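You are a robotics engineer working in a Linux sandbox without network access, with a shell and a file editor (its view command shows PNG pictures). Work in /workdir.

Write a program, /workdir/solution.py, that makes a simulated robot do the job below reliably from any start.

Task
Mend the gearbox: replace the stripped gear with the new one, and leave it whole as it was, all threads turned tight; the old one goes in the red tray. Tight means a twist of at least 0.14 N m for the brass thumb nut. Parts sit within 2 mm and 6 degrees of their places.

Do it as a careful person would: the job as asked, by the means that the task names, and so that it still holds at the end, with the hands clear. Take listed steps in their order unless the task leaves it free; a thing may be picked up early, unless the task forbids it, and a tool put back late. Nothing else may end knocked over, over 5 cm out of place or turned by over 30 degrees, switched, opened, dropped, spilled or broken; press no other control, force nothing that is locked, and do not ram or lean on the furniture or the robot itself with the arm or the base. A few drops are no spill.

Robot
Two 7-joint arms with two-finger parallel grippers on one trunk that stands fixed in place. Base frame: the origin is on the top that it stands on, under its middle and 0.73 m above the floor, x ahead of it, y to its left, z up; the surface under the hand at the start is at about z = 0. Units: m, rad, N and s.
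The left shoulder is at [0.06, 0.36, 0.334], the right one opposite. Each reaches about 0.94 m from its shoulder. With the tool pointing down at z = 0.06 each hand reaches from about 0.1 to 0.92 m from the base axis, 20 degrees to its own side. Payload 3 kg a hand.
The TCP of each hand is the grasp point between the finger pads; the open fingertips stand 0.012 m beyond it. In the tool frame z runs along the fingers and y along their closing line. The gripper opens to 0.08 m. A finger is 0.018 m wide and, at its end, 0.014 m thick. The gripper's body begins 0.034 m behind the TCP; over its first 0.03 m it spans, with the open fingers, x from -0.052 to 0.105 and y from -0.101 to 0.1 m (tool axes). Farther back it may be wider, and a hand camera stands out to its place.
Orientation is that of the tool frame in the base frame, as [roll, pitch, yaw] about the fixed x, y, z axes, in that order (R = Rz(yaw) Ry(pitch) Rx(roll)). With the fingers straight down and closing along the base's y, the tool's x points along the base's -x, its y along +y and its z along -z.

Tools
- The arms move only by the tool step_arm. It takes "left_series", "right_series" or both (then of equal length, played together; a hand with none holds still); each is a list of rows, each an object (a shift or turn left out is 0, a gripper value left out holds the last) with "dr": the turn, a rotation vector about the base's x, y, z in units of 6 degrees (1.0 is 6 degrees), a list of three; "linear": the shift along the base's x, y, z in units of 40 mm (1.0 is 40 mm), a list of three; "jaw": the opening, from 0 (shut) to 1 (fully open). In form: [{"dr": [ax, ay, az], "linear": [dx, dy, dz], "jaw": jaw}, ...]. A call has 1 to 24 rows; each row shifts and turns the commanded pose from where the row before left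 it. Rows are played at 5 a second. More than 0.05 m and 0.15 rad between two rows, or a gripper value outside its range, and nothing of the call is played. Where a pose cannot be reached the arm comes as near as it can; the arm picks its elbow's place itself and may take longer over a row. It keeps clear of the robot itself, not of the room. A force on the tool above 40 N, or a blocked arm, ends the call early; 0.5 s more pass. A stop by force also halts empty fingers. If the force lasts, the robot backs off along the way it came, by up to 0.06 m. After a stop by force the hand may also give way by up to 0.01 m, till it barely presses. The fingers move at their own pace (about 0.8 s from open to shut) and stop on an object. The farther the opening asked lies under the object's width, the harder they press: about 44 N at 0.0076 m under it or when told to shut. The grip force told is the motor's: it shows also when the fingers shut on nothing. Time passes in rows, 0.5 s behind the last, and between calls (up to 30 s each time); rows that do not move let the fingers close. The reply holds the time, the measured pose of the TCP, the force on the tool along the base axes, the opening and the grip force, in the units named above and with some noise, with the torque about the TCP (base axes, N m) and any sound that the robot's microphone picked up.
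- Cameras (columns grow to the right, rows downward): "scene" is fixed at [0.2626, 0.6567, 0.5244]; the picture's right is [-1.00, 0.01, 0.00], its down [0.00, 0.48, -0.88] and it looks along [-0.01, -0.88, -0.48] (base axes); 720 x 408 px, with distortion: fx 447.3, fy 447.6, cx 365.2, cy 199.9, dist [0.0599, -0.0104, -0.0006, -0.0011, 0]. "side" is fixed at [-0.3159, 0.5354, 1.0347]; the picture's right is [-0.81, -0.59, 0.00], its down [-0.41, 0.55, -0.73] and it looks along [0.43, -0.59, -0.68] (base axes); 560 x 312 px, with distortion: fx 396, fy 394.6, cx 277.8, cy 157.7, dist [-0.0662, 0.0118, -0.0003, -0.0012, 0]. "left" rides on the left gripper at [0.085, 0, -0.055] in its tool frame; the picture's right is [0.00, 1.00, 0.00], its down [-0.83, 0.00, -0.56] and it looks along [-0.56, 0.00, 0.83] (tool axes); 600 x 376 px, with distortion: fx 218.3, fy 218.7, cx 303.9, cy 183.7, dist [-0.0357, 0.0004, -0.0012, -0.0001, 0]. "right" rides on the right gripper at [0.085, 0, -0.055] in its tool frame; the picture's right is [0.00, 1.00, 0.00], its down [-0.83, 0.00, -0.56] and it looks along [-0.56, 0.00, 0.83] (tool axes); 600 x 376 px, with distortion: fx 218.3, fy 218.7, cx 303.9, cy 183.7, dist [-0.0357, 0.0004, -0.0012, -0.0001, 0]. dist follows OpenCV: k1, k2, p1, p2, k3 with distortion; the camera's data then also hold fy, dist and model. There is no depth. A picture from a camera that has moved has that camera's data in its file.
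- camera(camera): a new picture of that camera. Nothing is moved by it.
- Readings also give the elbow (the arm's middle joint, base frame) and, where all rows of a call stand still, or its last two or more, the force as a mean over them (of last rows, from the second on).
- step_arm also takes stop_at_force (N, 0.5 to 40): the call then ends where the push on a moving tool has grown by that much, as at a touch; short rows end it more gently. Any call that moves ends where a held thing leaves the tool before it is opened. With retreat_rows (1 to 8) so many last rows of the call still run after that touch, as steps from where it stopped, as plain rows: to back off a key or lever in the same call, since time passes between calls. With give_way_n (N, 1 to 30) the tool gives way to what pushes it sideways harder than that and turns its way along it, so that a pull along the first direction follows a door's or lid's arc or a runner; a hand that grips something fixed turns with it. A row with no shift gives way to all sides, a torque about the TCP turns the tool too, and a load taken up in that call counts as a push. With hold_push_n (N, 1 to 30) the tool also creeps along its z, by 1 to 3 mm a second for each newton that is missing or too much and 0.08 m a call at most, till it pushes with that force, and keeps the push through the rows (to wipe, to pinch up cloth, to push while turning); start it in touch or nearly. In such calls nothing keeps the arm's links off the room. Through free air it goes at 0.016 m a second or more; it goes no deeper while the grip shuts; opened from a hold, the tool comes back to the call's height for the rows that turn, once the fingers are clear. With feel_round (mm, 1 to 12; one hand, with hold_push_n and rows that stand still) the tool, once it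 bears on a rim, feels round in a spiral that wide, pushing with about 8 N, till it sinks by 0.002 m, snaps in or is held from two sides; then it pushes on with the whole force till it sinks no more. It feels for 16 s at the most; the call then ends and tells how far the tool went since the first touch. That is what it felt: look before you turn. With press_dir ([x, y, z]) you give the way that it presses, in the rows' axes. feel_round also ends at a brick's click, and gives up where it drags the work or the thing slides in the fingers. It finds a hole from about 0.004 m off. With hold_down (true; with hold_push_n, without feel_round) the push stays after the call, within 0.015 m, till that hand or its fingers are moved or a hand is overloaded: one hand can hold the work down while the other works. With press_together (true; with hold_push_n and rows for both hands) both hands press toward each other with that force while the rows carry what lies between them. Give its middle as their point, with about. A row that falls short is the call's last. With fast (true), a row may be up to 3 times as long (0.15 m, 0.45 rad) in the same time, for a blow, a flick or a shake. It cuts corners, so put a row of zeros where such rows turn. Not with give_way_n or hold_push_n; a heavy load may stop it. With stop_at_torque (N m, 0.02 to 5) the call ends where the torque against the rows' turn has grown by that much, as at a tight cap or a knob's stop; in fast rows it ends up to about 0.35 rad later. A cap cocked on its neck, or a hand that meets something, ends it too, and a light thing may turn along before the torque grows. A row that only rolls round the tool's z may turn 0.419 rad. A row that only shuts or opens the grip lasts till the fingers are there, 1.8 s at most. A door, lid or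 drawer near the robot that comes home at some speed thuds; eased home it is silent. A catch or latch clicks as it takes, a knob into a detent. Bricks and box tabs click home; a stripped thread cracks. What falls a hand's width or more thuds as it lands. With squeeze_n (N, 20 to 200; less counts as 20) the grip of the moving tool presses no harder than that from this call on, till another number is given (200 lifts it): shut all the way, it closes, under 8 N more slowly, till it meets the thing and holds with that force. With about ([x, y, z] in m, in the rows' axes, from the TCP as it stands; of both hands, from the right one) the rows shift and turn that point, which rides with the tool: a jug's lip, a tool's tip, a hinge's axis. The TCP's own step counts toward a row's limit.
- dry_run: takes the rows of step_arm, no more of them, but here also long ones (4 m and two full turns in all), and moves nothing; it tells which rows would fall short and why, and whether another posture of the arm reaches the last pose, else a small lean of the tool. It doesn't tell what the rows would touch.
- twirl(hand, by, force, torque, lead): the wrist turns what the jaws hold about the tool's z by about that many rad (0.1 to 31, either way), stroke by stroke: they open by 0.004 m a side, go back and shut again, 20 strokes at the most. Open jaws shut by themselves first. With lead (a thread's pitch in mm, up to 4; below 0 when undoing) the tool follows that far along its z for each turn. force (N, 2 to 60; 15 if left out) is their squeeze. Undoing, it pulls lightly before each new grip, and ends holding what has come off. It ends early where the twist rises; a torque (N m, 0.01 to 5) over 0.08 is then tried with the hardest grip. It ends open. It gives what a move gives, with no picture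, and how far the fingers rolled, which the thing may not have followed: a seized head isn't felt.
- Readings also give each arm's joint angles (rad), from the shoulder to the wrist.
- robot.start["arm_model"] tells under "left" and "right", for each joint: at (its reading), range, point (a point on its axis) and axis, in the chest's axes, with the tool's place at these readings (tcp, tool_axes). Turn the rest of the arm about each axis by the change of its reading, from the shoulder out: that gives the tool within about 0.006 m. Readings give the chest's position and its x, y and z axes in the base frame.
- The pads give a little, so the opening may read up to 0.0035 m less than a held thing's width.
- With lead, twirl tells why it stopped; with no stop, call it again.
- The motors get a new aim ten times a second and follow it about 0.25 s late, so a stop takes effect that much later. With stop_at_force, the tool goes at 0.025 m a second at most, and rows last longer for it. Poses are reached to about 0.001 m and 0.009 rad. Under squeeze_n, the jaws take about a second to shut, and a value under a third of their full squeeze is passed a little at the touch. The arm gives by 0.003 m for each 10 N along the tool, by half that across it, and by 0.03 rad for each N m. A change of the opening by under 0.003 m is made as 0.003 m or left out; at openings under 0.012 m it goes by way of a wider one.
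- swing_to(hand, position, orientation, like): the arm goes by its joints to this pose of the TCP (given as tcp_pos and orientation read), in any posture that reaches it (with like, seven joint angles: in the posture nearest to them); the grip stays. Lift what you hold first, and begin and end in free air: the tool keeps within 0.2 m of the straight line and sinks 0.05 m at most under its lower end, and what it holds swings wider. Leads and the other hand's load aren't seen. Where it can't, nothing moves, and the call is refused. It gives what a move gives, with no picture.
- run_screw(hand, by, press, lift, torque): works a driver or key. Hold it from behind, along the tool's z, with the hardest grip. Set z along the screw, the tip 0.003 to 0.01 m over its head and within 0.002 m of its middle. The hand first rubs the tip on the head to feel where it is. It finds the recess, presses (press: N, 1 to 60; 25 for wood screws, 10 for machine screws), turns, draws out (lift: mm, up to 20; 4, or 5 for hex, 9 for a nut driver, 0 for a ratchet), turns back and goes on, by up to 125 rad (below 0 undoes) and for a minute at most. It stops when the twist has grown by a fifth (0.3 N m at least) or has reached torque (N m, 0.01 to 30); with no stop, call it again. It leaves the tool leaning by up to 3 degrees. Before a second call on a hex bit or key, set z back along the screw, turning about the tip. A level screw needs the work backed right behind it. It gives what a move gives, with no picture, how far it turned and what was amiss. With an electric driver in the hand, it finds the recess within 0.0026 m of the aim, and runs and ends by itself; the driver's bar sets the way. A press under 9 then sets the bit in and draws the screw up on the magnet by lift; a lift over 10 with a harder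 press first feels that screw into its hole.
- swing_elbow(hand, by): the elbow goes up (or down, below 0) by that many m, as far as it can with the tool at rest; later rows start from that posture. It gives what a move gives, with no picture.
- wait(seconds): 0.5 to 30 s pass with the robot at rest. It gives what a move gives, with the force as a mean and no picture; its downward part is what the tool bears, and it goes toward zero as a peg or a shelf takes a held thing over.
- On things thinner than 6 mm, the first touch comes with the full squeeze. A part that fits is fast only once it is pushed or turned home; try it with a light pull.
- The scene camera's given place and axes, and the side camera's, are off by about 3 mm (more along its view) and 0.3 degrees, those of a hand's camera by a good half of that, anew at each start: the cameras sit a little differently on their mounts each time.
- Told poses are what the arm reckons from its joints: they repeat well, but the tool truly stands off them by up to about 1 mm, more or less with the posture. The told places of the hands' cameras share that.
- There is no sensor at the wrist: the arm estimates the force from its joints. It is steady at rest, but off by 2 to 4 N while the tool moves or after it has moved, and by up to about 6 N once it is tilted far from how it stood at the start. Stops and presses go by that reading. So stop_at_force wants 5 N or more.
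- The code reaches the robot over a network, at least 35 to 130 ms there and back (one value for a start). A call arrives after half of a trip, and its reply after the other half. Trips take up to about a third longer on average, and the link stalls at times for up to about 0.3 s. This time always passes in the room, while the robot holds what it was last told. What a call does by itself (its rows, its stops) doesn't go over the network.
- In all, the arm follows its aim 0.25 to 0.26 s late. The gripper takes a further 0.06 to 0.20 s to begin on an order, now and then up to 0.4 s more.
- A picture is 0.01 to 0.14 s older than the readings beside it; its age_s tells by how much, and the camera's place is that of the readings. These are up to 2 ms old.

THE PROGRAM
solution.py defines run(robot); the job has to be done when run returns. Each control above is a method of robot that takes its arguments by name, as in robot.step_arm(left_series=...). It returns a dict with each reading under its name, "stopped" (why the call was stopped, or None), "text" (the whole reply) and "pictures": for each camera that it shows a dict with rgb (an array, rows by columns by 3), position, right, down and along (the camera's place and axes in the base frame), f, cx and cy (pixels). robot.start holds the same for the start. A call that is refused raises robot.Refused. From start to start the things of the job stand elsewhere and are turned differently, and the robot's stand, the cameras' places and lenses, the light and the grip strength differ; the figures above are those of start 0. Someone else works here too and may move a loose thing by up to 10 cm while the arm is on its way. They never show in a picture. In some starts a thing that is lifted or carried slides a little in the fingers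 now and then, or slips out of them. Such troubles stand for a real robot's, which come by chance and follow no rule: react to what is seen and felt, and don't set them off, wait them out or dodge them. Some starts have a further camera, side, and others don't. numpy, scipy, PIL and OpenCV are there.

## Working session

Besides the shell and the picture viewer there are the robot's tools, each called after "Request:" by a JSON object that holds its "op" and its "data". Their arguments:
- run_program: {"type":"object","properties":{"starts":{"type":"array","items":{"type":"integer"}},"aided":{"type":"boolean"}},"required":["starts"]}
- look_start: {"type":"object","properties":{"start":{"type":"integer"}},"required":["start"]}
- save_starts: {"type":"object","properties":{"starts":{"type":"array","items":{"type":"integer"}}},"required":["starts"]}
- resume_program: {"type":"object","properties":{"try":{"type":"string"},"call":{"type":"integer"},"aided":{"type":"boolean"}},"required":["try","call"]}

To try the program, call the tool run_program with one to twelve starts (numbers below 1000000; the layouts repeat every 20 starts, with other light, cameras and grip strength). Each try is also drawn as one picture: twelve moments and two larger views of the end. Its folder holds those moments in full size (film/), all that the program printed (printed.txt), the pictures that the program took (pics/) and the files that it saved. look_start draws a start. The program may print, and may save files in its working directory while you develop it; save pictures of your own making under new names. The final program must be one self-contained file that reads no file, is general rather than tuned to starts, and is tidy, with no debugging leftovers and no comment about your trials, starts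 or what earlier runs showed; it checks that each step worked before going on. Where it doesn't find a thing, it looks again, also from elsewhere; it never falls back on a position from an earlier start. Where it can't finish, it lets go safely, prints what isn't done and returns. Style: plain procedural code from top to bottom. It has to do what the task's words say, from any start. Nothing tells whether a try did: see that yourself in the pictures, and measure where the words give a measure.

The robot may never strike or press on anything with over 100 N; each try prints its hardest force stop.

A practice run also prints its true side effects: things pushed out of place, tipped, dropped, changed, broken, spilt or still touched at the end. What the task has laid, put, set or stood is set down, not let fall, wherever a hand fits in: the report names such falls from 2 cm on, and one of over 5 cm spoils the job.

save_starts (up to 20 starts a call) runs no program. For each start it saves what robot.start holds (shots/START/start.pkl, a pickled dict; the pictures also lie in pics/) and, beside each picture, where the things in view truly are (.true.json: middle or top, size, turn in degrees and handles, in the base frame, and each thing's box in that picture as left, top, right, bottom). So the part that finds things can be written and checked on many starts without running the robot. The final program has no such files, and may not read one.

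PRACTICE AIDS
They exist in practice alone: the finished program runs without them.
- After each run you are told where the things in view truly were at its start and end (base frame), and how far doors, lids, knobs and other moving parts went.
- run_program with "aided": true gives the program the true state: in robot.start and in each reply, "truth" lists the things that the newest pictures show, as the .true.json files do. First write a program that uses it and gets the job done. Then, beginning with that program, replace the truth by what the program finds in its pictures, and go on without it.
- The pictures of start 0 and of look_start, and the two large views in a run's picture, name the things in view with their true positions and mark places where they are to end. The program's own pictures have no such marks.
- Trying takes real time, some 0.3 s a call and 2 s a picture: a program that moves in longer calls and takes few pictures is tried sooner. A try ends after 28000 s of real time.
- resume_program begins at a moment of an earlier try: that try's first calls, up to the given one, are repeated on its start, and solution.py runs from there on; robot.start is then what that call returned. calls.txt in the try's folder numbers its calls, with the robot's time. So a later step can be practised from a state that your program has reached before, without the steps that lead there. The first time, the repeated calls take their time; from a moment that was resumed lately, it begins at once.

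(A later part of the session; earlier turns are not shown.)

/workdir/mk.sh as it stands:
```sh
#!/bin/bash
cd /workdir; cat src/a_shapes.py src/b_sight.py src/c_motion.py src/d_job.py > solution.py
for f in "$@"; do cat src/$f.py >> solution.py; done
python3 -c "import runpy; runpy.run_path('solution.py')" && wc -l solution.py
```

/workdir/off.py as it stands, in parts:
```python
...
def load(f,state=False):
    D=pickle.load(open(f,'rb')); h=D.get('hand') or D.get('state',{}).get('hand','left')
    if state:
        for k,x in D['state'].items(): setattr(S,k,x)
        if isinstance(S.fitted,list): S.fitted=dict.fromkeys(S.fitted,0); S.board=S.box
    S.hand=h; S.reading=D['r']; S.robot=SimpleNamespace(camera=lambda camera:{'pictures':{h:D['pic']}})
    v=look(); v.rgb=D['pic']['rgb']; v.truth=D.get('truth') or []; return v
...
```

```bash
cd /workdir && sed -n 400,740p src/d_job.py; cat src/y_toss.py src/z_debug.py
```

```text
        view = look()
        held_squarely(view)
        near = [other for other, T in S.loose.items() if np.linalg.norm((T - goal)[:2, 3]) < 0.13]
        gone = [other for other in near if shows(view, other) and not still_there(other, view)]
        for other in gone:
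            search(other)
        if not gone and axis @ S.grip[:3, 2] > 0.99:
            return stand(goal)
    raise Setback(f"no spot for the {S.held} stayed free")


# ---------------------------------------------------------------- the gearbox's parts

STROKE = np.radians(270)    # a whole number of the nut's eight sides, so that each grip is like the last
THREAD = 0.006              # how far a nut runs down its stud
FEED = 0.001 * STROKE / (2 * np.pi)
TIGHT = 0.14                # N m


def work_pose(name, height=0.0, turned=0.0):
    """The tool pose that grips a part on its pin; for a nut, at the start of a stroke that tightens."""
    at = apply(seat_of(name), max(PARTS[name].grip + height, 0.0165) * UP)
    if "nut" in name:
        return tool_at(at, middle_yaw(at) + STROKE / 2 - turned)
    return tool_at(at, heading(S.box[:3, :3]) + WORK_YAW + np.pi * (S.hand == "right"))


def roll_rows(angle, step=0.415):
    """Rows that turn a nut and follow its thread."""
    count = int(abs(angle) / step) + 1
    return [row(FEED * angle / STROKE / count * UP, angle / count * UP)] * count


def swing_jaws(goal):
    """Opens the jaws round a nut and brings them to the start of a stroke."""
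    play([jaw_row(0.031)] + rows_between(S.aim[S.hand], frame(S.aim[S.hand][:3, 3], goal[:3, :3])))
    settle(goal)


def unscrew(name):
    """Turns a nut until it can be lifted, and ends holding it."""
    for _ in range(15):
        close_on(name, raised(seat_of(name), S.fitted[name]))
        play(roll_rows(STROKE))
        S.fitted[name] = min(THREAD, S.fitted[name] + FEED)
        if S.fitted[name] > 0.9 * THREAD:
            before = measured()[2, 3]
            shift(0.003 * UP)
            if measured()[2, 3] > before + 0.0018:
                return
            shift(-0.003 * UP)
        swing_jaws(work_pose(name, S.fitted[name], STROKE))
    glide(raised(S.aim[S.hand], 0.04), 0.01)
    raise Setback(f"the {name} does not come off")


def take_off(name, hand):
    """Takes a part off the gearbox, and ends holding it."""
    work_with(hand)
    travel(work_pose(name, 0.05, STROKE))
    check_gearbox()
    come_down(work_pose(name, S.fitted[name], STROKE), name)
    if "nut" in name:
        unscrew(name)
    else:
        close_on(name, raised(seat_of(name), S.fitted[name]))
    now_holding(name)
    for _ in range(9 if name == "knob" else 0):
        before = measured()[2, 3]
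        shift(0.0015 * UP)
        if measured()[2, 3] > before + 0.0012:
            break
    clear = work_pose(name, PARTS[name].entry + 0.008)[2, 3]
    if glide(raised(S.aim[S.hand], clear - S.aim[S.hand][2, 3]), 0.004):
        let_go()
        lose(name)
        raise Setback(f"the {name} is stuck")


def take(name, hand):
    """Takes a part from wherever it is."""
    if name not in S.fitted and name not in S.loose:
        search(name)
    (take_off if name in S.fitted else pick)(name, hand)


def hold(name, hand, squarely=True):
    """Gets a part into a hand, setting it down and taking it anew as often as needed."""
    for _ in range(5):
        if S.held == name and S.hand == hand and (held_squarely(look()) or not squarely):
            return
        if S.held:
            set_down()
        take(name, hand)
    raise Setback(f"the {name} could not be taken squarely")


def line_up(goal):
    """Comes down the last millimetres to a pose, working off what is left of a miss to the side."""
    glide(raised(goal, 0.005), 0.01)
    trust_reading()
    for _ in range(5):
        miss = goal[:2, 3] - measured()[:2, 3]
        shift([*(0.6 * miss * (np.abs(miss) > 0.00025)), -0.001])


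def sink(goal, entry, lead):
    """Lowers the held part until the hand lags its aim by the lead. Returns its height over the goal."""
    while True:
        height = measured()[2, 3] - goal[2, 3]
        lag = measured()[2, 3] - S.aim[S.hand][2, 3]
        if lag > lead or height < -0.005:
            return height
        if shift((-0.004 if 0.007 < height < entry - 0.005 and lag < 0.001 else -0.0012) * UP):
            return height


def feel_for_pin():
    play([row()] * 3, hold_push_n=8, feel_round=5)
    S.aim[S.hand] = measured()


def work_in(name, goal, entry):
    """Lowers the held part over its pin. Returns whether it got to the goal.

    If it bears on the pin's tip, the hand feels round. If it catches farther down, as a lid does on a
    stud or a gear on the worm, the hand turns it to and fro, a little wider each time.
    """
    line_up(raised(goal, entry + 0.0025))
    feels, turns = 2, [0, 1, -1, 2, -2, 3, -3]
    for attempt in range(12):
        height = sink(goal, entry, 0.0018 + 0.00015 * attempt)
        on_tip = height > entry - 0.003
        if height < (0.0025 if name == "knob" else 0.0008 if name == "lid" else 0.0012):
            return True
        if on_tip and feels:
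            feels -= 1
            feel_for_pin()
        elif not on_tip and len(turns) > 1:
            angle = (turns[1] - turns.pop(0)) * (0.012 if name == "lid" else 0.08)
            play([row(rotation=angle / 6 * UP)] * 6)
        else:
            break
    return height < 0.0025 and not on_tip


def seated_pose(name):
    """The tool pose that puts the held part in its seat."""
    goal = seat_of(name) @ np.linalg.inv(S.grip)
    if name == "lid" or name == "knob" and abs(yaw_of(goal) - middle_yaw(goal[:3, 3])) < WRIST_RANGE:
        return goal
    rotation = work_pose(name)[:3, :3]
    return frame(seat_of(name)[:3, 3] - rotation @ S.grip[:3, 3], rotation)


def thread_on(name):
    """Brings the held part down its pin: to its seat, or a nut to the start of its thread."""
    stop = THREAD if "nut" in name else 0
    entry = PARTS[name].entry - stop
    travel(raised(seated_pose(name), stop + entry + 0.012))
    if not held_squarely(check_gearbox(), 0.009):
        set_down()
        raise Setback(f"the {name} slid in the fingers")
    goal = raised(seated_pose(name), stop)
    if not work_in(name, goal, entry):
        glide(raised(S.aim[S.hand], goal[2, 3] + entry + 0.012 - S.aim[S.hand][2, 3]), 0.005)
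        set_down()
        raise Setback(f"the {name} does not go on its pin")
    S.held, S.fitted[name] = None, stop


def press_knob():
    """Pushes the knob home in small steps, until it snaps."""
    for _ in range(12):
        if S.snapped or S.reading[S.hand + "_contact_force"][2] > 35 or shift(-0.0012 * UP):
            break
    if not S.snapped:
        let_go()
        raise Setback("the knob does not snap on")


def tighten():
    """Turns the gripped nut through a stroke, in small steps. Returns whether it went tight.

    A tight nut stays behind: the jaws ride up from its flats, and the wrist feels the twist.
    """
    narrowest, twists = opening(), []
    for each in roll_rows(-STROKE, 0.15):
        play([each])
        narrowest = min(narrowest, opening())
        twists.append(twist())
        if opening() > narrowest + 0.00055:
            set_jaws(0.031)
            return max(twists[-4:]) - twist() > TIGHT
    return False


def screw_down(name):
    """Takes a nut that rests on the start of its thread, and turns it down until it is tight."""
    let_go()
    check_seated(name, check_gearbox(), THREAD)
    come_down(work_pose(name, THREAD), name)
    for stroke in range(15):
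        run_down = S.fitted[name] < FEED / 2
        close_on(name, raised(seat_of(name), S.fitted[name]), 34 if run_down else 20)
        if not run_down:
            play([row(-0.0012 * UP)] * (stroke < 2) + roll_rows(-STROKE))
        elif tighten():
            return
        S.fitted[name] = max(0, S.fitted[name] - FEED)
        swing_jaws(work_pose(name, S.fitted[name]))
    let_go()
    lose(name)
    raise Setback(f"the {name} does not get tight")


# ---------------------------------------------------------------- the job

def get_bearings(name):
    """Finds the gearbox, the tray and the new gear."""
    views = find_gearbox()
    calibrate(views)
    S.board, S.back = S.box, S.box[0, 3] + 0.118
    see_tray(views)
    search(name, views)


def lay_aside(name):
    """Takes a part off the gearbox and stands it on the board."""
    for _ in range(4):
        if S.held:
            set_down()
        if name in S.loose and tilt_of(S.loose[name]) < 0.12 and S.loose[name][2, 3] < BOARD + 0.003:
            return
        take(name, "left")
    raise Setback(f"the {name} does not stay standing")


def in_tray(name):
    if name not in S.loose or S.tray is None:
        return False
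    return within(apply(np.linalg.inv(S.tray) @ S.loose[name], PARTS[name].middle)[:2], -50, 50, -42, 42)


def discard(name):
    """Stands a part in the red tray, which only the right hand can reach.

    If the part has fallen in, it is taken up and set down properly, provided the hand can get at it.
    """
    if S.tray is None:
        find_tray()
    if S.held != name and name not in S.fitted and name not in S.loose:
        search(name)
    fell_in = in_tray(name)
    try:
        hold(name, "right", squarely=False)
    except Setback:
        if fell_in and not S.held:
            return
        raise
    ways = np.array([(x, y, offset) for x in (-0.02, 0, 0.02) for y in (-0.018, -0.009, 0, 0.009, 0.018)
                     for offset in np.linspace(-2.4, 2.4, 25)])
    tray, pose = S.tray, min((pose for pose, _ in standing_poses(name, S.grip)), key=lambda T: T[2, 2])
    options = np.array([frame(apply(tray, [x, y, 0.013]), turn((middle_yaw(tray[:3, 3]) + offset) * UP)) @ pose
                        for x, y, offset in ways])
    room = roominess(height_map(), options)
    k = first_in_reach(options, np.where(room > 0, abs(ways) @ (30, 30, 0.5) - room, np.inf))
    if k is None:
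        set_down()
        raise Setback(f"the hand cannot get into the tray with the {name}")
    goal = options[k]
    travel(raised(goal, 0.12))
    if not see_tray([look()]) or np.linalg.norm((S.tray - tray)[:2, 3]) > 0.012:
        raise Setback("the red tray is not where it was seen")
    stand(goal)
    if not in_tray(name):
        raise Setback(f"the {name} is not in the tray")


def put_on(name):
    """Puts a part in its place on the gearbox."""
    hold(name, "left")
    S.snapped = False
    thread_on(name)
    if name == "knob":
        press_knob()
    if "nut" in name:
        screw_down(name)
    let_go()
    check_seated(name, look())


STEPS = (
    (get_bearings, "new gear", "find the gearbox and the new gear"),
    (lay_aside, "knob", "pull the knob off"),
    (lay_aside, "first nut", "undo the first nut"),
    (lay_aside, "second nut", "undo the second nut"),
    (lay_aside, "lid", "lift the lid off"),
    (discard, "old gear", "put the old gear in the red tray"),
    (put_on, "new gear", "put the new gear in"),
    (put_on, "lid", "put the lid on"),
    (put_on, "first nut", "tighten the first nut"),
    (put_on, "second nut", "tighten the second nut"),
    (put_on, "knob", "press the knob on"),
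)


def persist(step, *arguments):
    """Tries a step until it works out. Returns whether it did."""
    for _ in range(8):
        try:
            step(*arguments)
            return True
        except (Setback, S.robot.Refused) as reason:
            print(f"Setback: {reason}.")
    return False


def run(robot):
    S.robot, S.reading = robot, robot.start
    S.aim, S.mount, S.whites, S.calibrated = {}, {}, {}, set()
    S.box = S.tray = S.held = S.grip = None
    S.fitted = dict.fromkeys(["old gear", "lid", "first nut", "second nut", "knob"], 0)
    S.loose, S.last, S.snapped = {}, {}, False
    for S.hand in SIDE:
        S.aim[S.hand], S.mount[S.hand], S.whites[S.hand] = measured(), np.zeros(6), []
    persist(rest)
    S.hand = "left"
    for number, (step, name, _) in enumerate(STEPS):
        if not persist(step, name):
            print("Not done: " + "; ".join(words for _, _, words in STEPS[number:]) + ".")
            break
    else:
        print("The gearbox is mended, and the old gear is in the red tray.")
    persist(lambda: S.held and set_down())
    persist(rest)

# ================================================================ practice-only: drop parts, then recover them
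_rng = np.random.default_rng()
_tossed = set()
def toss(key):
    name, n = key.rsplit('#', 1)
    if key not in _tossed:
        hold(name, "left")
        _tossed.add(key)
        at = apply(S.board, [_rng.uniform(-0.04, 0.06), _rng.uniform(-0.26, -0.16), _rng.uniform(0.10, 0.14)])
        lean = _rng.choice([0.0, 0.5, 0.75, 0.75])
        yaw = _rng.uniform(-0.4, 0.4) if lean else middle_yaw(at)
        travel(tool_at(at, yaw, lean))
        S.held = None
        v = _rng.uniform(-1, 1, 2) * (0.012, 0.02)
        play([row([*v, 0]), {**row([*v, 0]), "jaw": 0.6}, row([*v, 0]), row([*v, 0])])
        S.reading = S.robot.wait(seconds=2)
        S.last[name] = np.r_[measured()[:2, 3], 0.02]
        print('%6.1f' % S.reading['time_s'], 'TOSSED', name, 'lean', lean, np.round(S.last[name], 3))
    hold(name, "left")
    print('%6.1f' % S.reading['time_s'], 'RECOVERED', name)
    set_down()
STEPS = STEPS[:3] + tuple((toss, f'{name}#{n}', f'toss {name}') for n in range(2) for name in ('first nut', 'knob', 'new gear'))
_persist0 = persist
def persist(step, *a):
    if step is not toss: return _persist0(step, *a)
    for _ in range(4):
        try:
            step(*a); return True
        except (Setback, S.robot.Refused) as reason:
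            print(f"Setback: {reason}.")
    print('GAVE UP', a)
    return not S.held


# ================================================================ practice-only logging
import pickle as _pk, time as _tm, traceback as _tb
_D = SimpleNamespace(depth=0, n=0, truth=[])
def _f(x):
    if isinstance(x, np.ndarray) and x.shape == (4, 4):
        R = x[:3, :3] if x[2, 2] > -0.3 else x[:3, :3] @ DOWN
        return '<%.1f %.1f %.1f y%.3f t%.3f%s>' % (*(x[:3, 3] * 1e3), heading(R), np.arccos(np.clip(R[2, 2], -1, 1)), '' if x[2, 2] > -0.3 else 'v')
    if isinstance(x, (float, np.floating)): return '%.4g' % x
    if isinstance(x, (tuple, list)): return '(' + ' '.join(_f(a) for a in x[:6]) + ')'
    if isinstance(x, np.ndarray): return str(np.round(x * 1e3, 1).tolist()) if x.size < 8 else '[]'
    if isinstance(x, SimpleNamespace): return '#%s' % getattr(x, 'n', '')
    return str(x)[:40]
def _log(*a): print('%6.1f' % S.reading['time_s'], '.' * _D.depth, *a, flush=True)
def _wrap(name, enter=True, nargs=3):
    g = globals()
    if name not in g: return
    f = g[name]
    def w(*a, **k):
        if enter: _log(name, *[_f(x) for x in a[:nargs]])
        _D.depth += 1; t = _tm.process_time()
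        try: r = f(*a, **k)
        finally: _D.depth -= 1
        t = _tm.process_time() - t
        if r is not None or not enter: _log(name, *([] if enter else [_f(x) for x in a[:nargs]]), '->', _f(r), 'cpu %.1f' % t if t > 1 else '')
        return r
    g[name] = w
_look = look
def look():
    real = S.robot.camera; got = {}
    class R:
        def camera(self, **k): got['r'] = real(**k); return got['r']
    robot, S.robot = S.robot, R()
    try: v = _look()
    finally: S.robot = robot
    _D.n += 1; v.n = _D.n; T = got['r'].get('truth') or []; _D.truth = T
    st = {k: getattr(S, k, None) for k in ('hand', 'box', 'tray', 'held', 'grip', 'fitted', 'loose', 'mount', 'back', 'board', 'whites', 'last')}
    _pk.dump(dict(pic=got['r']['pictures'][S.hand], r={k: x for k, x in S.reading.items() if k not in ('pictures', 'truth')}, truth=T, state=st), open('v%03d.pkl' % _D.n, 'wb'))
    short = lambda t: '%s%s y%s t%s' % (t['name'].split()[-1] if 'strip' not in t['name'] else 'old', [round(c * 1e3) for c in t['centre']], t.get('yaw'), t.get('tilt'))
    near = [short(t) for t in T if 'centre' in t and any(k in t['name'] for k in ('gear', 'nut', 'knob')) and 'leaf' not in t['name'] and np.linalg.norm(np.array(t['centre']) - v.tool[:3, 3]) < 0.075]
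    _log('look', v.n, _f(v.tool), 'w %.1f' % (opening() * 1e3), 'held %s %s' % (S.held, _f(v.tool @ S.grip)) if S.held else '', *near)
    return v
_locate = locate
def locate(views, pieces, T, spread, *a, **k):
    r = _locate(views, pieces, T, spread, *a, **k)
    if not getattr(_D, 'quiet', 0): _log('  fit', _f(T), '->', _f(r), _f(S.mount[S.hand]) if k.get('calibrate') else '')
    return r
_recognise = recognise
def recognise(*a):
    _D.quiet = 1
    try: r = _recognise(*a)
    finally: _D.quiet = 0
    _log('  recognise', a[1], _f(a[2]), '->', _f(r)); return r
_play = play
def play(rows, **k):
    try: return _play(rows, **k)
    finally:
        r = S.reading; x = [l[:90] for l in r['text'].split('\n') if not l.startswith(('left', 'right', 'chest', 'time_s', 'stops so far', 'hardest press', 'head pan'))]
        if x or _D.verbose: _log('    play', len(rows), _f(measured()), 'lag %.1f' % (1e3 * (measured()[2, 3] - S.aim[S.hand][2, 3])), 'F', r[S.hand + '_contact_force'], 'M', twist(), 'w %.1f' % (opening() * 1e3), r[S.hand + '_finger_force'], *x)
_D.verbose = 0
def _loud(name):
    g = globals()
    if name not in g: return
    f = g[name]
    def w(*a, **k):
        _D.verbose += 1
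        try: return f(*a, **k)
        finally: _D.verbose -= 1
    g[name] = w
for _n in 'work_in press_knob tighten screw_down take_off stand'.split(): _loud(_n)
for _n in 'find_gearbox calibrate find_tray search inspect take_off pick set_down unscrew thread_on work_in sink feel_for_pin press_knob screw_down tighten stand rest check_seated'.split(): _wrap(_n)
for _n in 'choose_grasp choose_spot blobs held_squarely still_there in_reach see_tray'.split(): _wrap(_n, False)
_persist = persist
def persist(step, *name):
    _log('=====', step.__name__, *name); return _persist(step, *name)
_straighten = swing
def swing(g):
    a = S.reading[S.hand + '_joint angles']; r = _straighten(g); b = S.reading[S.hand + '_joint angles']
    _log('swing', r, a, '->', b, *[l[:90] for l in S.reading['text'].split('\n') if 'leant' in l or 'stopped' in l]); return r
_run = run
def run(robot):
    try: _run(robot)
    except Exception:
        _tb.print_exc(); raise
    finally: print('\n'.join([' ' * 150] * 12))
```

```bash
cd /workdir && cp -r src bak/src_031 && ./mk.sh && awk 'length>110' solution.py | wc -l
```

```text
1560 solution.py
3
```

Request:
{"op": "run_program", "data": {"starts": [101,103,105,107]}}

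```text
start 101: the program ran to its end; ended at 786 s after 581 calls; force stops 0; side effects: none; picture: runs/032_start101/film.png
truly, at the start (base frame, m): gear middle [0.152, -0.224, 0.016], turned 31.0 degrees; gearbox lid middle [0.263, -0.064, 0.076], turned -90.0 degrees; brass thumb nut middle [0.309, -0.041, 0.076], turned -90.0 degrees; brass thumb nut middle [0.217, -0.093, 0.076], turned -90.0 degrees; swing knob middle [0.253, -0.053, 0.104], turned -90.0 degrees; scrap top [0.263, 0.202, 0.013], turned -90.0 degrees; yellow t-shirt middle [0.479, -0.453, 0.035], its own corners (two of the hem, then the upper outer ends) [[0.56, -0.458, 0.002], [0.484, -0.476, 0.001], [0.463, -0.355, 0.001], [0.54, -0.526, 0.003]], the middle of its top edge [0.387, -0.4, 0.002], 17% lying open; gearbox leaflet middle [0.501, -0.07, 0.133], turned -97.0 degrees; blue shorts middle [0.502, 0.333, 0.033], its own corners (two of the hem, then the upper outer ends) [[0.554, 0.324, 0.001], [0.549, 0.441, 0.001], [0.441, 0.455, 0.003], [0.414, 0.306, 0.003]], the middle of its top edge [0.486, 0.411, 0.001], 18% lying open; motor on its stand middle [0.26, 0.001, 0.061], turned -90.0 degrees; red tray middle [0.263, 0.202, 0.02], turned -90.0 degrees; repair board middle [0.263, -0.058, 0.005], turned -90.0 degrees
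truly, at the end (base frame, m): gear middle [0.254, -0.054, 0.067], turned 89.0 degrees; gearbox lid middle [0.263, -0.066, 0.076], turned -90.0 degrees; brass thumb nut middle [0.31, -0.043, 0.076], turned -108.0 degrees; brass thumb nut middle [0.218, -0.095, 0.076], turned 155.0 degrees; swing knob middle [0.254, -0.055, 0.104], turned -90.0 degrees; stripped gear middle [0.264, 0.197, 0.029], turned 35.0 degrees; scrap top [0.264, 0.201, 0.013], turned -90.0 degrees
The gearbox is mended, and the old gear is in the red tray.

start 103: the program ran to its end; ended at 795 s after 499 calls; force stops 0; side effects: none; picture: runs/032_start103/film.png
truly, at the start (base frame, m): gear middle [0.261, -0.196, 0.025], turned 121.0 degrees; gearbox lid middle [0.263, -0.064, 0.076], turned -90.0 degrees; brass thumb nut middle [0.309, -0.041, 0.076], turned -90.0 degrees; brass thumb nut middle [0.217, -0.093, 0.076], turned -90.0 degrees; swing knob middle [0.253, -0.053, 0.104], turned -90.0 degrees; scrap top [0.263, 0.202, 0.013], turned -90.0 degrees; yellow t-shirt middle [0.479, -0.453, 0.035], its own corners (two of the hem, then the upper outer ends) [[0.56, -0.458, 0.002], [0.484, -0.476, 0.001], [0.463, -0.355, 0.001], [0.54, -0.526, 0.003]], the middle of its top edge [0.387, -0.4, 0.002], 17% lying open; gearbox leaflet middle [0.518, -0.013, 0.133], turned -88.0 degrees; blue shorts middle [0.502, 0.333, 0.033], its own corners (two of the hem, then the upper outer ends) [[0.554, 0.324, 0.001], [0.549, 0.441, 0.001], [0.441, 0.455, 0.003], [0.414, 0.306, 0.003]], the middle of its top edge [0.486, 0.411, 0.001], 18% lying open
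truly, at the end (base frame, m): gear middle [0.25, -0.053, 0.067], turned 176.0 degrees; gearbox lid middle [0.259, -0.065, 0.076], turned -91.0 degrees; brass thumb nut middle [0.306, -0.042, 0.076], turned -101.0 degrees; brass thumb nut middle [0.213, -0.093, 0.076], turned 156.0 degrees; swing knob middle [0.25, -0.053, 0.104], turned -90.0 degrees; stripped gear middle [0.264, 0.197, 0.029], turned 32.0 degrees; scrap top [0.262, 0.202, 0.013], turned -90.0 degrees
The gearbox is mended, and the old gear is in the red tray.

start 105: the program ran to its end; ended at 739 s after 496 calls; force stops 0; side effects: none; picture: runs/032_start105/film.png
truly, at the start (base frame, m): gear middle [0.247, -0.29, 0.025], turned -7.0 degrees; gearbox lid middle [0.263, -0.064, 0.076], turned -90.0 degrees; brass thumb nut middle [0.309, -0.041, 0.076], turned -90.0 degrees; brass thumb nut middle [0.217, -0.093, 0.076], turned -90.0 degrees; swing knob middle [0.253, -0.053, 0.104], turned -90.0 degrees; scrap top [0.263, 0.202, 0.013], turned -90.0 degrees; gearbox leaflet middle [0.479, -0.12, 0.133], turned -89.0 degrees; yellow t-shirt middle [0.479, -0.453, 0.035], its own corners (two of the hem, then the upper outer ends) [[0.56, -0.457, 0.002], [0.484, -0.476, 0.001], [0.463, -0.355, 0.001], [0.54, -0.526, 0.003]], the middle of its top edge [0.388, -0.4, 0.002], 17% lying open; blue shorts middle [0.502, 0.333, 0.033], its own corners (two of the hem, then the upper outer ends) [[0.554, 0.324, 0.001], [0.549, 0.441, 0.001], [0.441, 0.456, 0.003], [0.414, 0.306, 0.003]], the middle of its top edge [0.485, 0.411, 0.001], 18% lying open; motor on its stand middle [0.26, 0.001, 0.061], turned -90.0 degrees; red tray middle [0.263, 0.202, 0.02],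 turned -90.0 degrees
truly, at the end (base frame, m): gear middle [0.254, -0.054, 0.067], turned 52.0 degrees; gearbox lid middle [0.264, -0.065, 0.076], turned -90.0 degrees; brass thumb nut middle [0.31, -0.042, 0.076], turned -114.0 degrees; brass thumb nut middle [0.218, -0.094, 0.076], turned 162.0 degrees; swing knob middle [0.254, -0.054, 0.104], turned -91.0 degrees; stripped gear middle [0.263, 0.198, 0.029], turned 41.0 degrees; scrap top [0.264, 0.201, 0.013], turned -90.0 degrees
The gearbox is mended, and the old gear is in the red tray.

start 107: the program ran to its end; ended at 779 s after 507 calls; force stops 0; side effects: none; picture: runs/032_start107/film.png
truly, at the start (base frame, m): gear middle [0.323, -0.2, 0.025], turned 137.0 degrees; gearbox lid middle [0.263, -0.064, 0.076], turned -90.0 degrees; brass thumb nut middle [0.309, -0.041, 0.076], turned -90.0 degrees; brass thumb nut middle [0.217, -0.093, 0.076], turned -90.0 degrees; swing knob middle [0.253, -0.053, 0.104], turned -90.0 degrees; scrap top [0.263, 0.202, 0.013], turned -90.0 degrees; blue shorts middle [0.502, 0.333, 0.033], its own corners (two of the hem, then the upper outer ends) [[0.554, 0.324, 0.001], [0.549, 0.441, 0.001], [0.441, 0.456, 0.003], [0.414, 0.306, 0.003]], the middle of its top edge [0.485, 0.411, 0.001], 18% lying open; gearbox leaflet middle [0.484, -0.09, 0.133], turned -89.0 degrees; yellow t-shirt middle [0.479, -0.453, 0.035], its own corners (two of the hem, then the upper outer ends) [[0.56, -0.457, 0.002], [0.484, -0.476, 0.001], [0.463, -0.355, 0.001], [0.54, -0.526, 0.003]], the middle of its top edge [0.388, -0.4, 0.002], 17% lying open
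truly, at the end (base frame, m): gear middle [0.252, -0.052, 0.067], turned 97.0 degrees; gearbox lid middle [0.262, -0.063, 0.076], turned -90.0 degrees; brass thumb nut middle [0.308, -0.04, 0.076], turned -103.0 degrees; brass thumb nut middle [0.216, -0.092, 0.076], turned 178.0 degrees; swing knob middle [0.252, -0.052, 0.104], turned -90.0 degrees; stripped gear middle [0.261, 0.2, 0.029], turned 36.0 degrees; scrap top [0.262, 0.203, 0.013], turned -90.0 degrees
The gearbox is mended, and the old gear is in the red tray.
```

View /workdir/runs/032_start101/film.png

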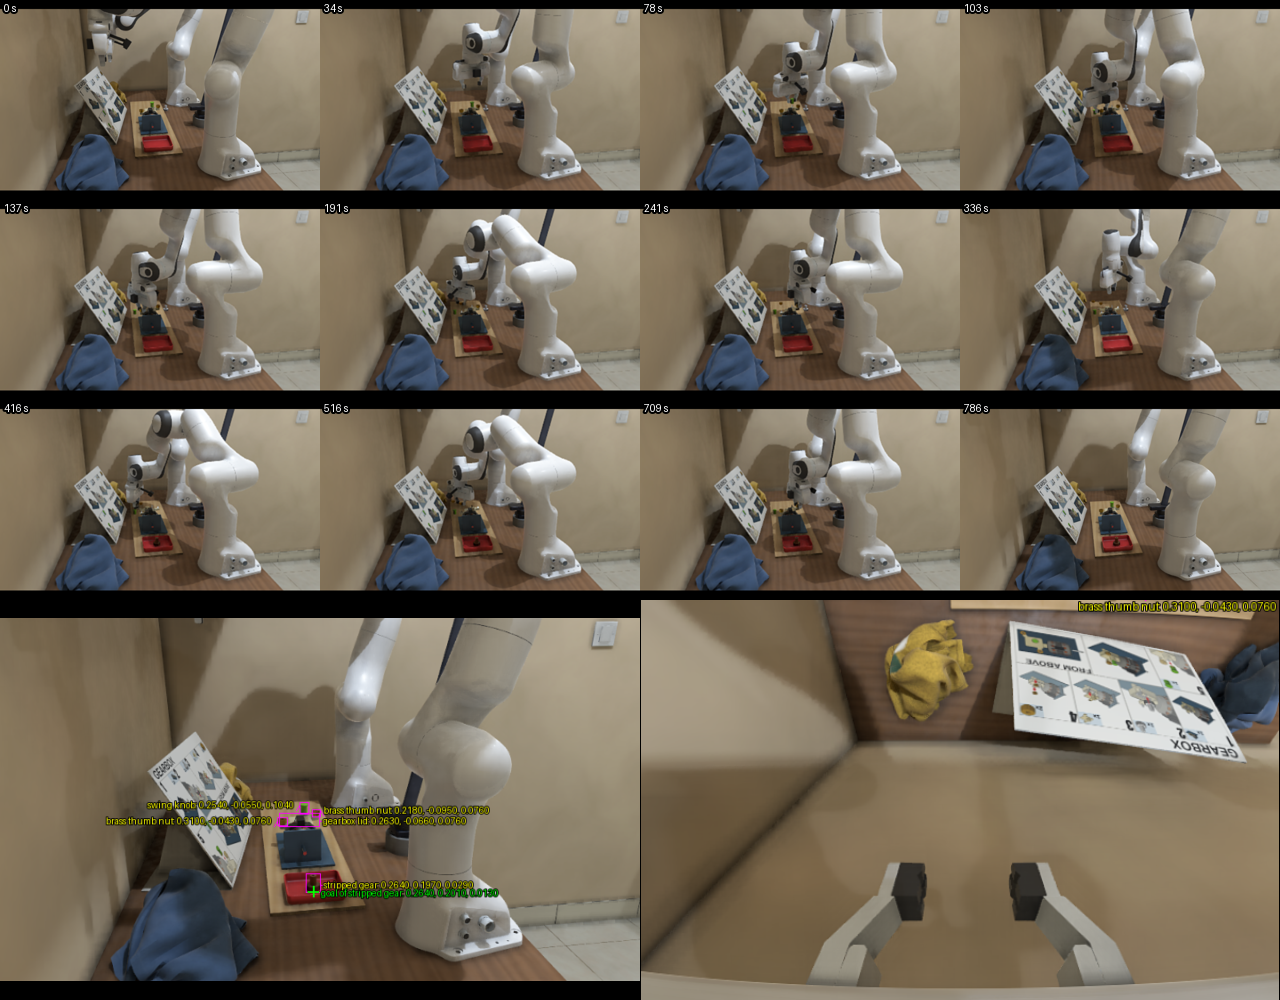

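```bash
cd /workdir && cat lg.sh brief.sh; cat /tmp/ts.py; python3 /tmp/ts.py 031 | head -150
```

```text
#!/bin/bash
# lg.sh run from to [all]
awk -v a=${2:-0} -v b=${3:-9999} '{ if ($1+0>0) t=$1+0; if (t>=a && t<=b && NF) print }' runs/$1/printed.txt | sed 's/hardest press of base, trunk or arm so far/PRESS/; s/stopped in row \([0-9]*\) ([a-z]* hand): /STOP\1 /; s/the force on the tool changed by as much.*/force/; s/  */ /g' | { if [ -n "$4" ]; then cat; else grep -v -E ' play [0-9]+ <.*[0-9]$| play .*PRESS: [0-9]+ N$|in_reach.*True'; fi; } | cut -c1-${W:-200}
#!/bin/bash
W=220 ./lg.sh $1 $2 $3 | grep -v "fit \|blobs\|inspect\|STOP\|set_down\|stand <\|still_there.*True\|=====\|sink\|work_in\| rest" | cut -c1-170
import sys,re,glob
for d in sorted(glob.glob('/workdir/runs/%s_*'%sys.argv[1])):
    out=[];t=0;last=None
    for l in open(d+'/printed.txt'):
        m=re.match(r'\s*(\d+\.\d)',l)
        if m: t=float(m.group(1))
        if 'TOSSED' in l: out.append('\n %d TOSS %s'%(t,' '.join(l.split()[2:]).split('[')[0])); 
        elif 'RECOVERED' in l: out.append('OK %d'%t)
        elif 'Setback' in l or 'GAVE' in l:
            s=l.strip().replace('Setback: ','')
            out.append('[%d %s]'%(t,s) if s!=last else '"'); last=s
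        elif 'choose_grasp' in l:
            m=re.search(r'<([-\d.]+) ([-\d.]+) ([-\d.]+) y([-\d.]+) t([\d.]+)',l); out.append('g(%d,%d l%.2f)'%(float(m.group(1)),float(m.group(2)),float(m.group(5))))
        elif 'choose_spot' in l:
            m=re.search(r'<([-\d.]+) ([-\d.]+) ([-\d.]+) y([-\d.]+) t([\d.]+)',l); out.append('s(l%.2f)'%(float(m.group(5))))
        elif 'passed its limit' in l: out.append('(%d STOP)'%t)
        elif re.search(r' look \d+ ',l) and 'held' not in l and out and out[-1].startswith('g('):
            m=re.findall(r'(nut|knob|gear)\[(\d+), (-?\d+), (\d+)\] y\S+ t(\d+)',l); m=[a for a in m if int(a[3])<45]
            if m: out.append('%s@%s'%(m[0][0],m[0][4]))
    print(d.split('/')[-1],' '.join(out))
031_start1 s(l0.00) s(l0.00) g(292,-322 l0.00) nut@0 
 209 TOSS first nut lean 0.75  g(275,-227 l0.45) nut@180 s(l0.80) g(238,-324 l0.00) nut@90 s(l0.10) g(271,-308 l0.45) nut@90 s(l0.60) g(290,-319 l0.00) nut@0 OK 388 s(l0.00) g(338,-172 l0.00) knob@0 
 427 TOSS knob lean 0.0  g(317,-303 l0.30) knob@83 s(l0.30) g(318,-171 l0.00) knob@81 s(l0.00) g(235,-355 l0.30) knob@81 s(l0.30) g(218,-312 l0.30) knob@81 s(l0.25) g(237,-354 l0.30) knob@82 [616 the knob could not be taken squarely.] s(l0.30) g(219,-311 l0.30) knob@82 s(l0.25) g(237,-352 l0.30) knob@82 s(l0.30) g(219,-311 l0.30) knob@82 s(l0.30) g(219,-312 l0.30) knob@81 s(l0.30) g(219,-312 l0.55) knob@82 " s(l0.55) g(182,-155 l0.30) knob@82 s(l0.25) g(237,-354 l0.30) knob@81 s(l0.30) g(218,-311 l0.30) knob@82 [880 the hand did not get where it was sent.] g(218,-311 l0.55) knob@82 s(l0.50) g(183,-156 l0.45) knob@82 s(l0.45) g(264,-145 l0.45) knob@82 s(l0.45) g(265,-145 l0.45) knob@81 s(l0.40) g(182,-157 l0.45) knob@82 [1010 the knob is not between the jaws.] [1010 GAVE UP ('knob#0',)] g(154,-224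 l0.30) gear@0 s(l0.29) g(233,-307 l0.00) gear@0 
 1074 TOSS new gear lean 0.75  [1154 the new gear was not found.] " " " [1313 GAVE UP ('new gear#0',)] g(293,-322 l0.00) nut@0 
 1348 TOSS first nut lean 0.75  g(241,-198 l0.30) nut@90 s(l0.35) g(277,-306 l0.45) nut@90 s(l0.60) g(290,-305 l0.00) nut@0 OK 1444 s(l0.00) g(183,-160 l0.45) knob@82 s(l0.40) g(269,-317 l0.45) knob@81 s(l0.80) g(340,-233 l0.00) knob@0 
 1561 TOSS knob lean 0.0  g(226,-212 l0.00) knob@0 OK 1588 s(l0.00) [1652 the new gear was not found.] " " " [1805 GAVE UP ('new gear#1',)]
031_start14 s(l0.00) s(l0.00) g(322,-137 l0.00) nut@0 
 195 TOSS first nut lean 0.0  g(326,-209 l0.00) nut@0 OK 225 s(l0.00) g(248,-122 l0.00) knob@0 
 273 TOSS knob lean 0.75  g(294,-167 l0.75) knob@81 s(l0.50) g(277,-271 l0.00) knob@0 OK 342 s(l0.00) g(193,-183 l0.00) gear@0 
 383 TOSS new gear lean 0.0  g(263,-257 l0.00) gear@0 OK 419 s(l0.00) g(323,-138 l0.00) nut@0 
 458 TOSS first nut lean 0.0  g(213,-178 l0.00) gear@0 OK 486 s(l0.00) g(248,-122 l0.00) knob@0 
 537 TOSS knob lean 0.5  g(256,-206 l0.45) knob@81 s(l0.70) g(263,-257 l0.00) knob@0 OK 604 s(l0.01) g(188,-152 l0.00) gear@0 
 648 TOSS new gear lean 0.75  g(285,-175 l0.00) gear@0 OK 681 s(l0.00)
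031_start2 s(l0.00) s(l0.00) g(291,-388 l0.00) nut@0 
 207 TOSS first nut lean 0.75  g(275,-286 l0.00) nut@90 [239 the first nut slipped out of the fingers.] g(275,-290 l0.00) nut@90 s(l0.10) g(282,-376 l0.45) nut@90 s(l0.60) g(334,-388 l0.55) nut@0 s(l0.56) g(292,-389 l0.00) nut@0 OK 367 " [392 the hand cannot get at the first nut.] " [548 GAVE UP ('first nut#0',)] g(337,-223 l0.00) knob@0 
 573 TOSS knob lean 0.75  g(333,-345 l0.45) knob@180 s(l0.80) g(237,-392 l0.30) knob@81 s(l0.30) g(258,-366 l0.00) knob@82 s(l0.05) g(282,-369 l0.45) knob@82 s(l0.70) g(262,-358 l0.00) knob@0 [804 the knob could not be taken squarely.] OK 806 s(l0.00) g(225,-211 l0.30) gear@0 s(l0.30) g(293,-373 l0.00) gear@0 [880 the hand did not get where it was sent.] OK 894 s(l0.00) [980 the hand cannot get at the first nut.] [1073 the first nut was not found.] [1158 the hand cannot get at the first nut.] " [1232 GAVE UP ('first nut#1',)] g(337,-209 l0.00) knob@0 [1248 the hand did not get where it was sent.] OK 1261 s(l0.00) g(292,-374 l0.00) gear@0 " OK 1304 s(l0.00)
031_start6 s(l0.00) s(l0.00) g(336,-148 l0.00) nut@0 
 210 TOSS first nut lean 0.0  g(280,-169 l0.00) gear@0 OK 244 s(l0.00) g(291,-103 l0.00) knob@0 
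 282 TOSS knob lean 0.5  g(278,-257 l0.45) knob@81 s(l0.60) g(290,-105 l0.00) knob@0 OK 354 s(l0.00) g(296,-207 l0.00) gear@0 
 388 TOSS new gear lean 0.0  g(239,-219 l0.00) gear@0 OK 420 s(l0.00) g(336,-148 l0.00) nut@0 
 461 TOSS first nut lean 0.5  g(215,-107 l0.75) nut@180 s(l0.45) g(258,-243 l0.30) nut@90 s(l0.80) g(232,-267 l0.00) nut@0 OK 579 s(l0.00) g(291,-103 l0.00) knob@0 
 629 TOSS knob lean 0.75  g(211,-243 l0.00) knob@81 s(l0.00) g(303,-111 l0.30) knob@82 s(l0.35) g(295,-116 l0.30) knob@82 s(l0.25) g(295,-115 l0.30) knob@82 s(l0.85) g(306,-133 l0.00) knob@0 [801 the knob could not be taken squarely.] OK 804 s(l0.00) g(291,-190 l0.00) gear@0 
 842 TOSS new gear lean 0.75  g(189,-195 l0.00) gear@106 s(l0.40) g(278,-166 l0.30) gear@106 s(l0.05) g(301,-166 l0.30) gear@90 s(l0.70) g(289,-178 l0.00) gear@0 [1020 the new gear is not between the jaws.] g(287,-178 l0.00) gear@0 OK 1055 s(l0.01)
```

```bash
cd /workdir && python3 - <<'E'
import pickle,glob,numpy as np
last=None
for f in sorted(glob.glob('runs/031_start1/**/v*.pkl',recursive=True)):
    d=pickle.load(open(f,'rb'))
    out=[]
    for t in d['truth']:
        n=t['name']
        if 'motor' in n or 'lid' in n or 'board' in n or ('nut' in n and t['centre'][2]>0.06):
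            out.append('%s%s y%s'%(n.split()[0][:5],[round(c*1e3) for c in t['centre']],t.get('yaw')))
    s=' '.join(out)
    if s and s!=last: print(f[-8:],d['r']['time_s'],s)
    last=s or last
E
```

```text
v001.pkl 5.8 gearb[263, -64, 76] y-90.0 brass[309, -41, 76] y-90.0 brass[217, -93, 76] y-90.0 motor[260, 1, 61] y-90.0 repai[263, -58, 5] y-90.0
v007.pkl 49.6 gearb[263, -64, 76] y-90.0 brass[309, -41, 76] y-90.0 brass[217, -93, 76] y-90.0 repai[263, -58, 5] y-90.0 motor[260, 1, 61] y-90.0
v009.pkl 70.7 gearb[263, -64, 76] y-90.0 brass[309, -41, 76] y-90.0 brass[217, -93, 76] y-90.0 motor[260, 1, 61] y-90.0 repai[263, -58, 5] y-90.0
v010.pkl 85.9 gearb[263, -64, 76] y-90.0 brass[309, -41, 76] y-90.0 brass[217, -93, 76] y-90.0 repai[263, -58, 5] y-90.0 motor[260, 1, 61] y-90.0
v012.pkl 102.9 gearb[263, -64, 76] y-90.0 brass[309, -41, 76] y-90.0 brass[217, -93, 76] y-90.0 motor[260, 1, 61] y-90.0 repai[263, -58, 5] y-90.0
v013.pkl 185.2 gearb[263, -64, 77] y-90.0 brass[293, -322, 86] y-149.0 brass[217, -93, 76] y-90.0 repai[263, -58, 5] y-90.0 motor[261, 1, 61] y-90.0
v014.pkl 193.2 gearb[263, -64, 77] y-90.0 brass[217, -93, 76] y-90.0 repai[263, -58, 5] y-90.0 motor[261, 1, 61] y-90.0
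v023.pkl 250.5 gearb[263, -64, 77] y-90.0 brass[243, -321, 90] y-79.0 brass[217, -93, 76] y-90.0 repai[263, -58, 5] y-90.0 motor[261, 1, 61] y-90.0
v024.pkl 258.5 gearb[263, -64, 77] y-90.0 brass[217, -93, 76] y-90.0 repai[263, -58, 5] y-90.0 motor[261, 1, 61] y-90.0
v030.pkl 323.4 gearb[263, -64, 77] y-90.0 brass[275, -316, 90] y-167.0 brass[217, -93, 76] y-90.0 repai[263, -58, 5] y-90.0 motor[261, 1, 61] y-90.0
v031.pkl 331.3 gearb[263, -64, 77] y-90.0 brass[217, -93, 76] y-90.0 repai[263, -58, 5] y-90.0 motor[261, 1, 61] y-90.0
v035.pkl 361.3 gearb[263, -64, 77] y-90.0 brass[295, -323, 85] y-6.0 brass[217, -93, 76] y-90.0 repai[263, -58, 5] y-90.0 motor[261, 1, 61] y-90.0
v036.pkl 371.3 gearb[263, -64, 77] y-90.0 brass[217, -93, 76] y-90.0 repai[263, -58, 5] y-90.0 motor[261, 1, 61] y-90.0
v040.pkl 396.4 gearb[263, -64, 77] y-90.0 brass[293, -322, 87] y92.0 brass[217, -93, 76] y-90.0 repai[263, -58, 5] y-90.0 motor[261, 1, 61] y-90.0
v041.pkl 404.8 gearb[263, -64, 77] y-90.0 brass[217, -93, 76] y-90.0 repai[263, -58, 5] y-90.0 motor[261, 1, 61] y-90.0
v108.pkl 897.6 gearb[278, -47, 77] y-83.0 brass[236, -81, 76] y-83.0 repai[263, -58, 5] y-90.0 motor[267, 18, 61] y-83.0
v140.pkl 1115.3 gearb[278, -47, 77] y-83.0 brass[236, -81, 76] y-83.0 motor[267, 18, 61] y-83.0 repai[263, -58, 5] y-90.0
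v142.pkl 1127.0 gearb[278, -47, 77] y-83.0 brass[236, -81, 76] y-83.0 repai[263, -58, 5] y-90.0 motor[267, 18, 61] y-83.0
v144.pkl 1140.8 gearb[278, -47, 77] y-83.0 brass[236, -81, 76] y-83.0 motor[267, 18, 61] y-83.0 repai[263, -58, 5] y-90.0
v150.pkl 1178.0 gearb[278, -47, 77] y-83.0 brass[236, -81, 76] y-83.0 repai[263, -58, 5] y-90.0 motor[267, 18, 61] y-83.0
v152.pkl 1192.0 gearb[278, -47, 77] y-83.0 brass[236, -81, 76] y-83.0 motor[267, 18, 61] y-83.0 repai[263, -58, 5] y-90.0
v158.pkl 1230.2 gearb[278, -47, 77] y-83.0 brass[236, -81, 76] y-83.0 repai[263, -58, 5] y-90.0 motor[267, 18, 61] y-83.0
v160.pkl 1244.0 gearb[278, -47, 77] y-83.0 brass[236, -81, 76] y-83.0 motor[267, 18, 61] y-83.0 repai[263, -58, 5] y-90.0
v166.pkl 1283.4 gearb[278, -47, 77] y-83.0 brass[236, -81, 76] y-83.0 repai[263, -58, 5] y-90.0 motor[267, 18, 61] y-83.0
v168.pkl 1298.6 gearb[278, -47, 77] y-83.0 brass[236, -81, 76] y-83.0 motor[267, 18, 61] y-83.0 repai[263, -58, 5] y-90.0
v172.pkl 1331.6 gearb[278, -47, 77] y-83.0 brass[236, -81, 76] y-83.0 repai[263, -58, 5] y-90.0 motor[267, 18, 61] y-83.0
v180.pkl 1387.3 gearb[278, -47, 77] y-83.0 brass[278, -316, 90] y4.0 brass[236, -81, 76] y-83.0 repai[263, -58, 5] y-90.0 motor[267, 18, 61] y-83.0
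v181.pkl 1395.4 gearb[278, -47, 77] y-83.0 brass[236, -81, 76] y-83.0 repai[263, -58, 5] y-90.0 motor[267, 18, 61] y-83.0
v185.pkl 1419.0 gearb[278, -47, 77] y-83.0 brass[294, -308, 88] y-141.0 brass[236, -81, 76] y-83.0 repai[263, -58, 5] y-90.0 motor[267, 18, 61] y-83.0
v186.pkl 1427.1 gearb[278, -47, 77] y-83.0 brass[236, -81, 76] y-83.0 repai[263, -58, 5] y-90.0 motor[267, 18, 61] y-83.0
v190.pkl 1453.5 gearb[278, -47, 77] y-83.0 brass[339, -172, 86] y-18.0 brass[236, -81, 76] y-83.0 repai[263, -58, 5] y-90.0 motor[267, 18, 61] y-83.0
v191.pkl 1461.8 gearb[278, -47, 77] y-83.0 brass[236, -81, 76] y-83.0 repai[263, -58, 5] y-90.0 motor[267, 18, 61] y-83.0
v212.pkl 1611.2 gearb[278, -47, 77] y-83.0 brass[236, -81, 76] y-83.0 motor[267, 18, 61] y-83.0 repai[263, -58, 5] y-90.0
v214.pkl 1623.7 gearb[278, -47, 77] y-83.0 brass[236, -81, 76] y-83.0 repai[263, -58, 5] y-90.0 motor[267, 18, 61] y-83.0
v216.pkl 1638.0 gearb[278, -47, 77] y-83.0 brass[236, -81, 76] y-83.0 motor[267, 18, 61] y-83.0 repai[263, -58, 5] y-90.0
v222.pkl 1676.5 gearb[278, -47, 77] y-83.0 brass[236, -81, 76] y-83.0 repai[263, -58, 5] y-90.0 motor[267, 18, 61] y-83.0
v224.pkl 1689.5 gearb[278, -47, 77] y-83.0 brass[236, -81, 76] y-83.0 motor[267, 18, 61] y-83.0 repai[263, -58, 5] y-90.0
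v230.pkl 1727.6 gearb[278, -47, 77] y-83.0 brass[236, -81, 76] y-83.0 repai[263, -58, 5] y-90.0 motor[267, 18, 61] y-83.0
v232.pkl 1742.0 gearb[278, -47, 77] y-83.0 brass[236, -81, 76] y-83.0 motor[267, 18, 61] y-83.0 repai[263, -58, 5] y-90.0
v238.pkl 1778.7 gearb[278, -47, 77] y-83.0 brass[236, -81, 76] y-83.0 repai[263, -58, 5] y-90.0 motor[267, 18, 61] y-83.0
v240.pkl 1791.5 gearb[278, -47, 77] y-83.0 brass[236, -81, 76] y-83.0 motor[267, 18, 61] y-83.0 repai[263, -58, 5] y-90.0
```

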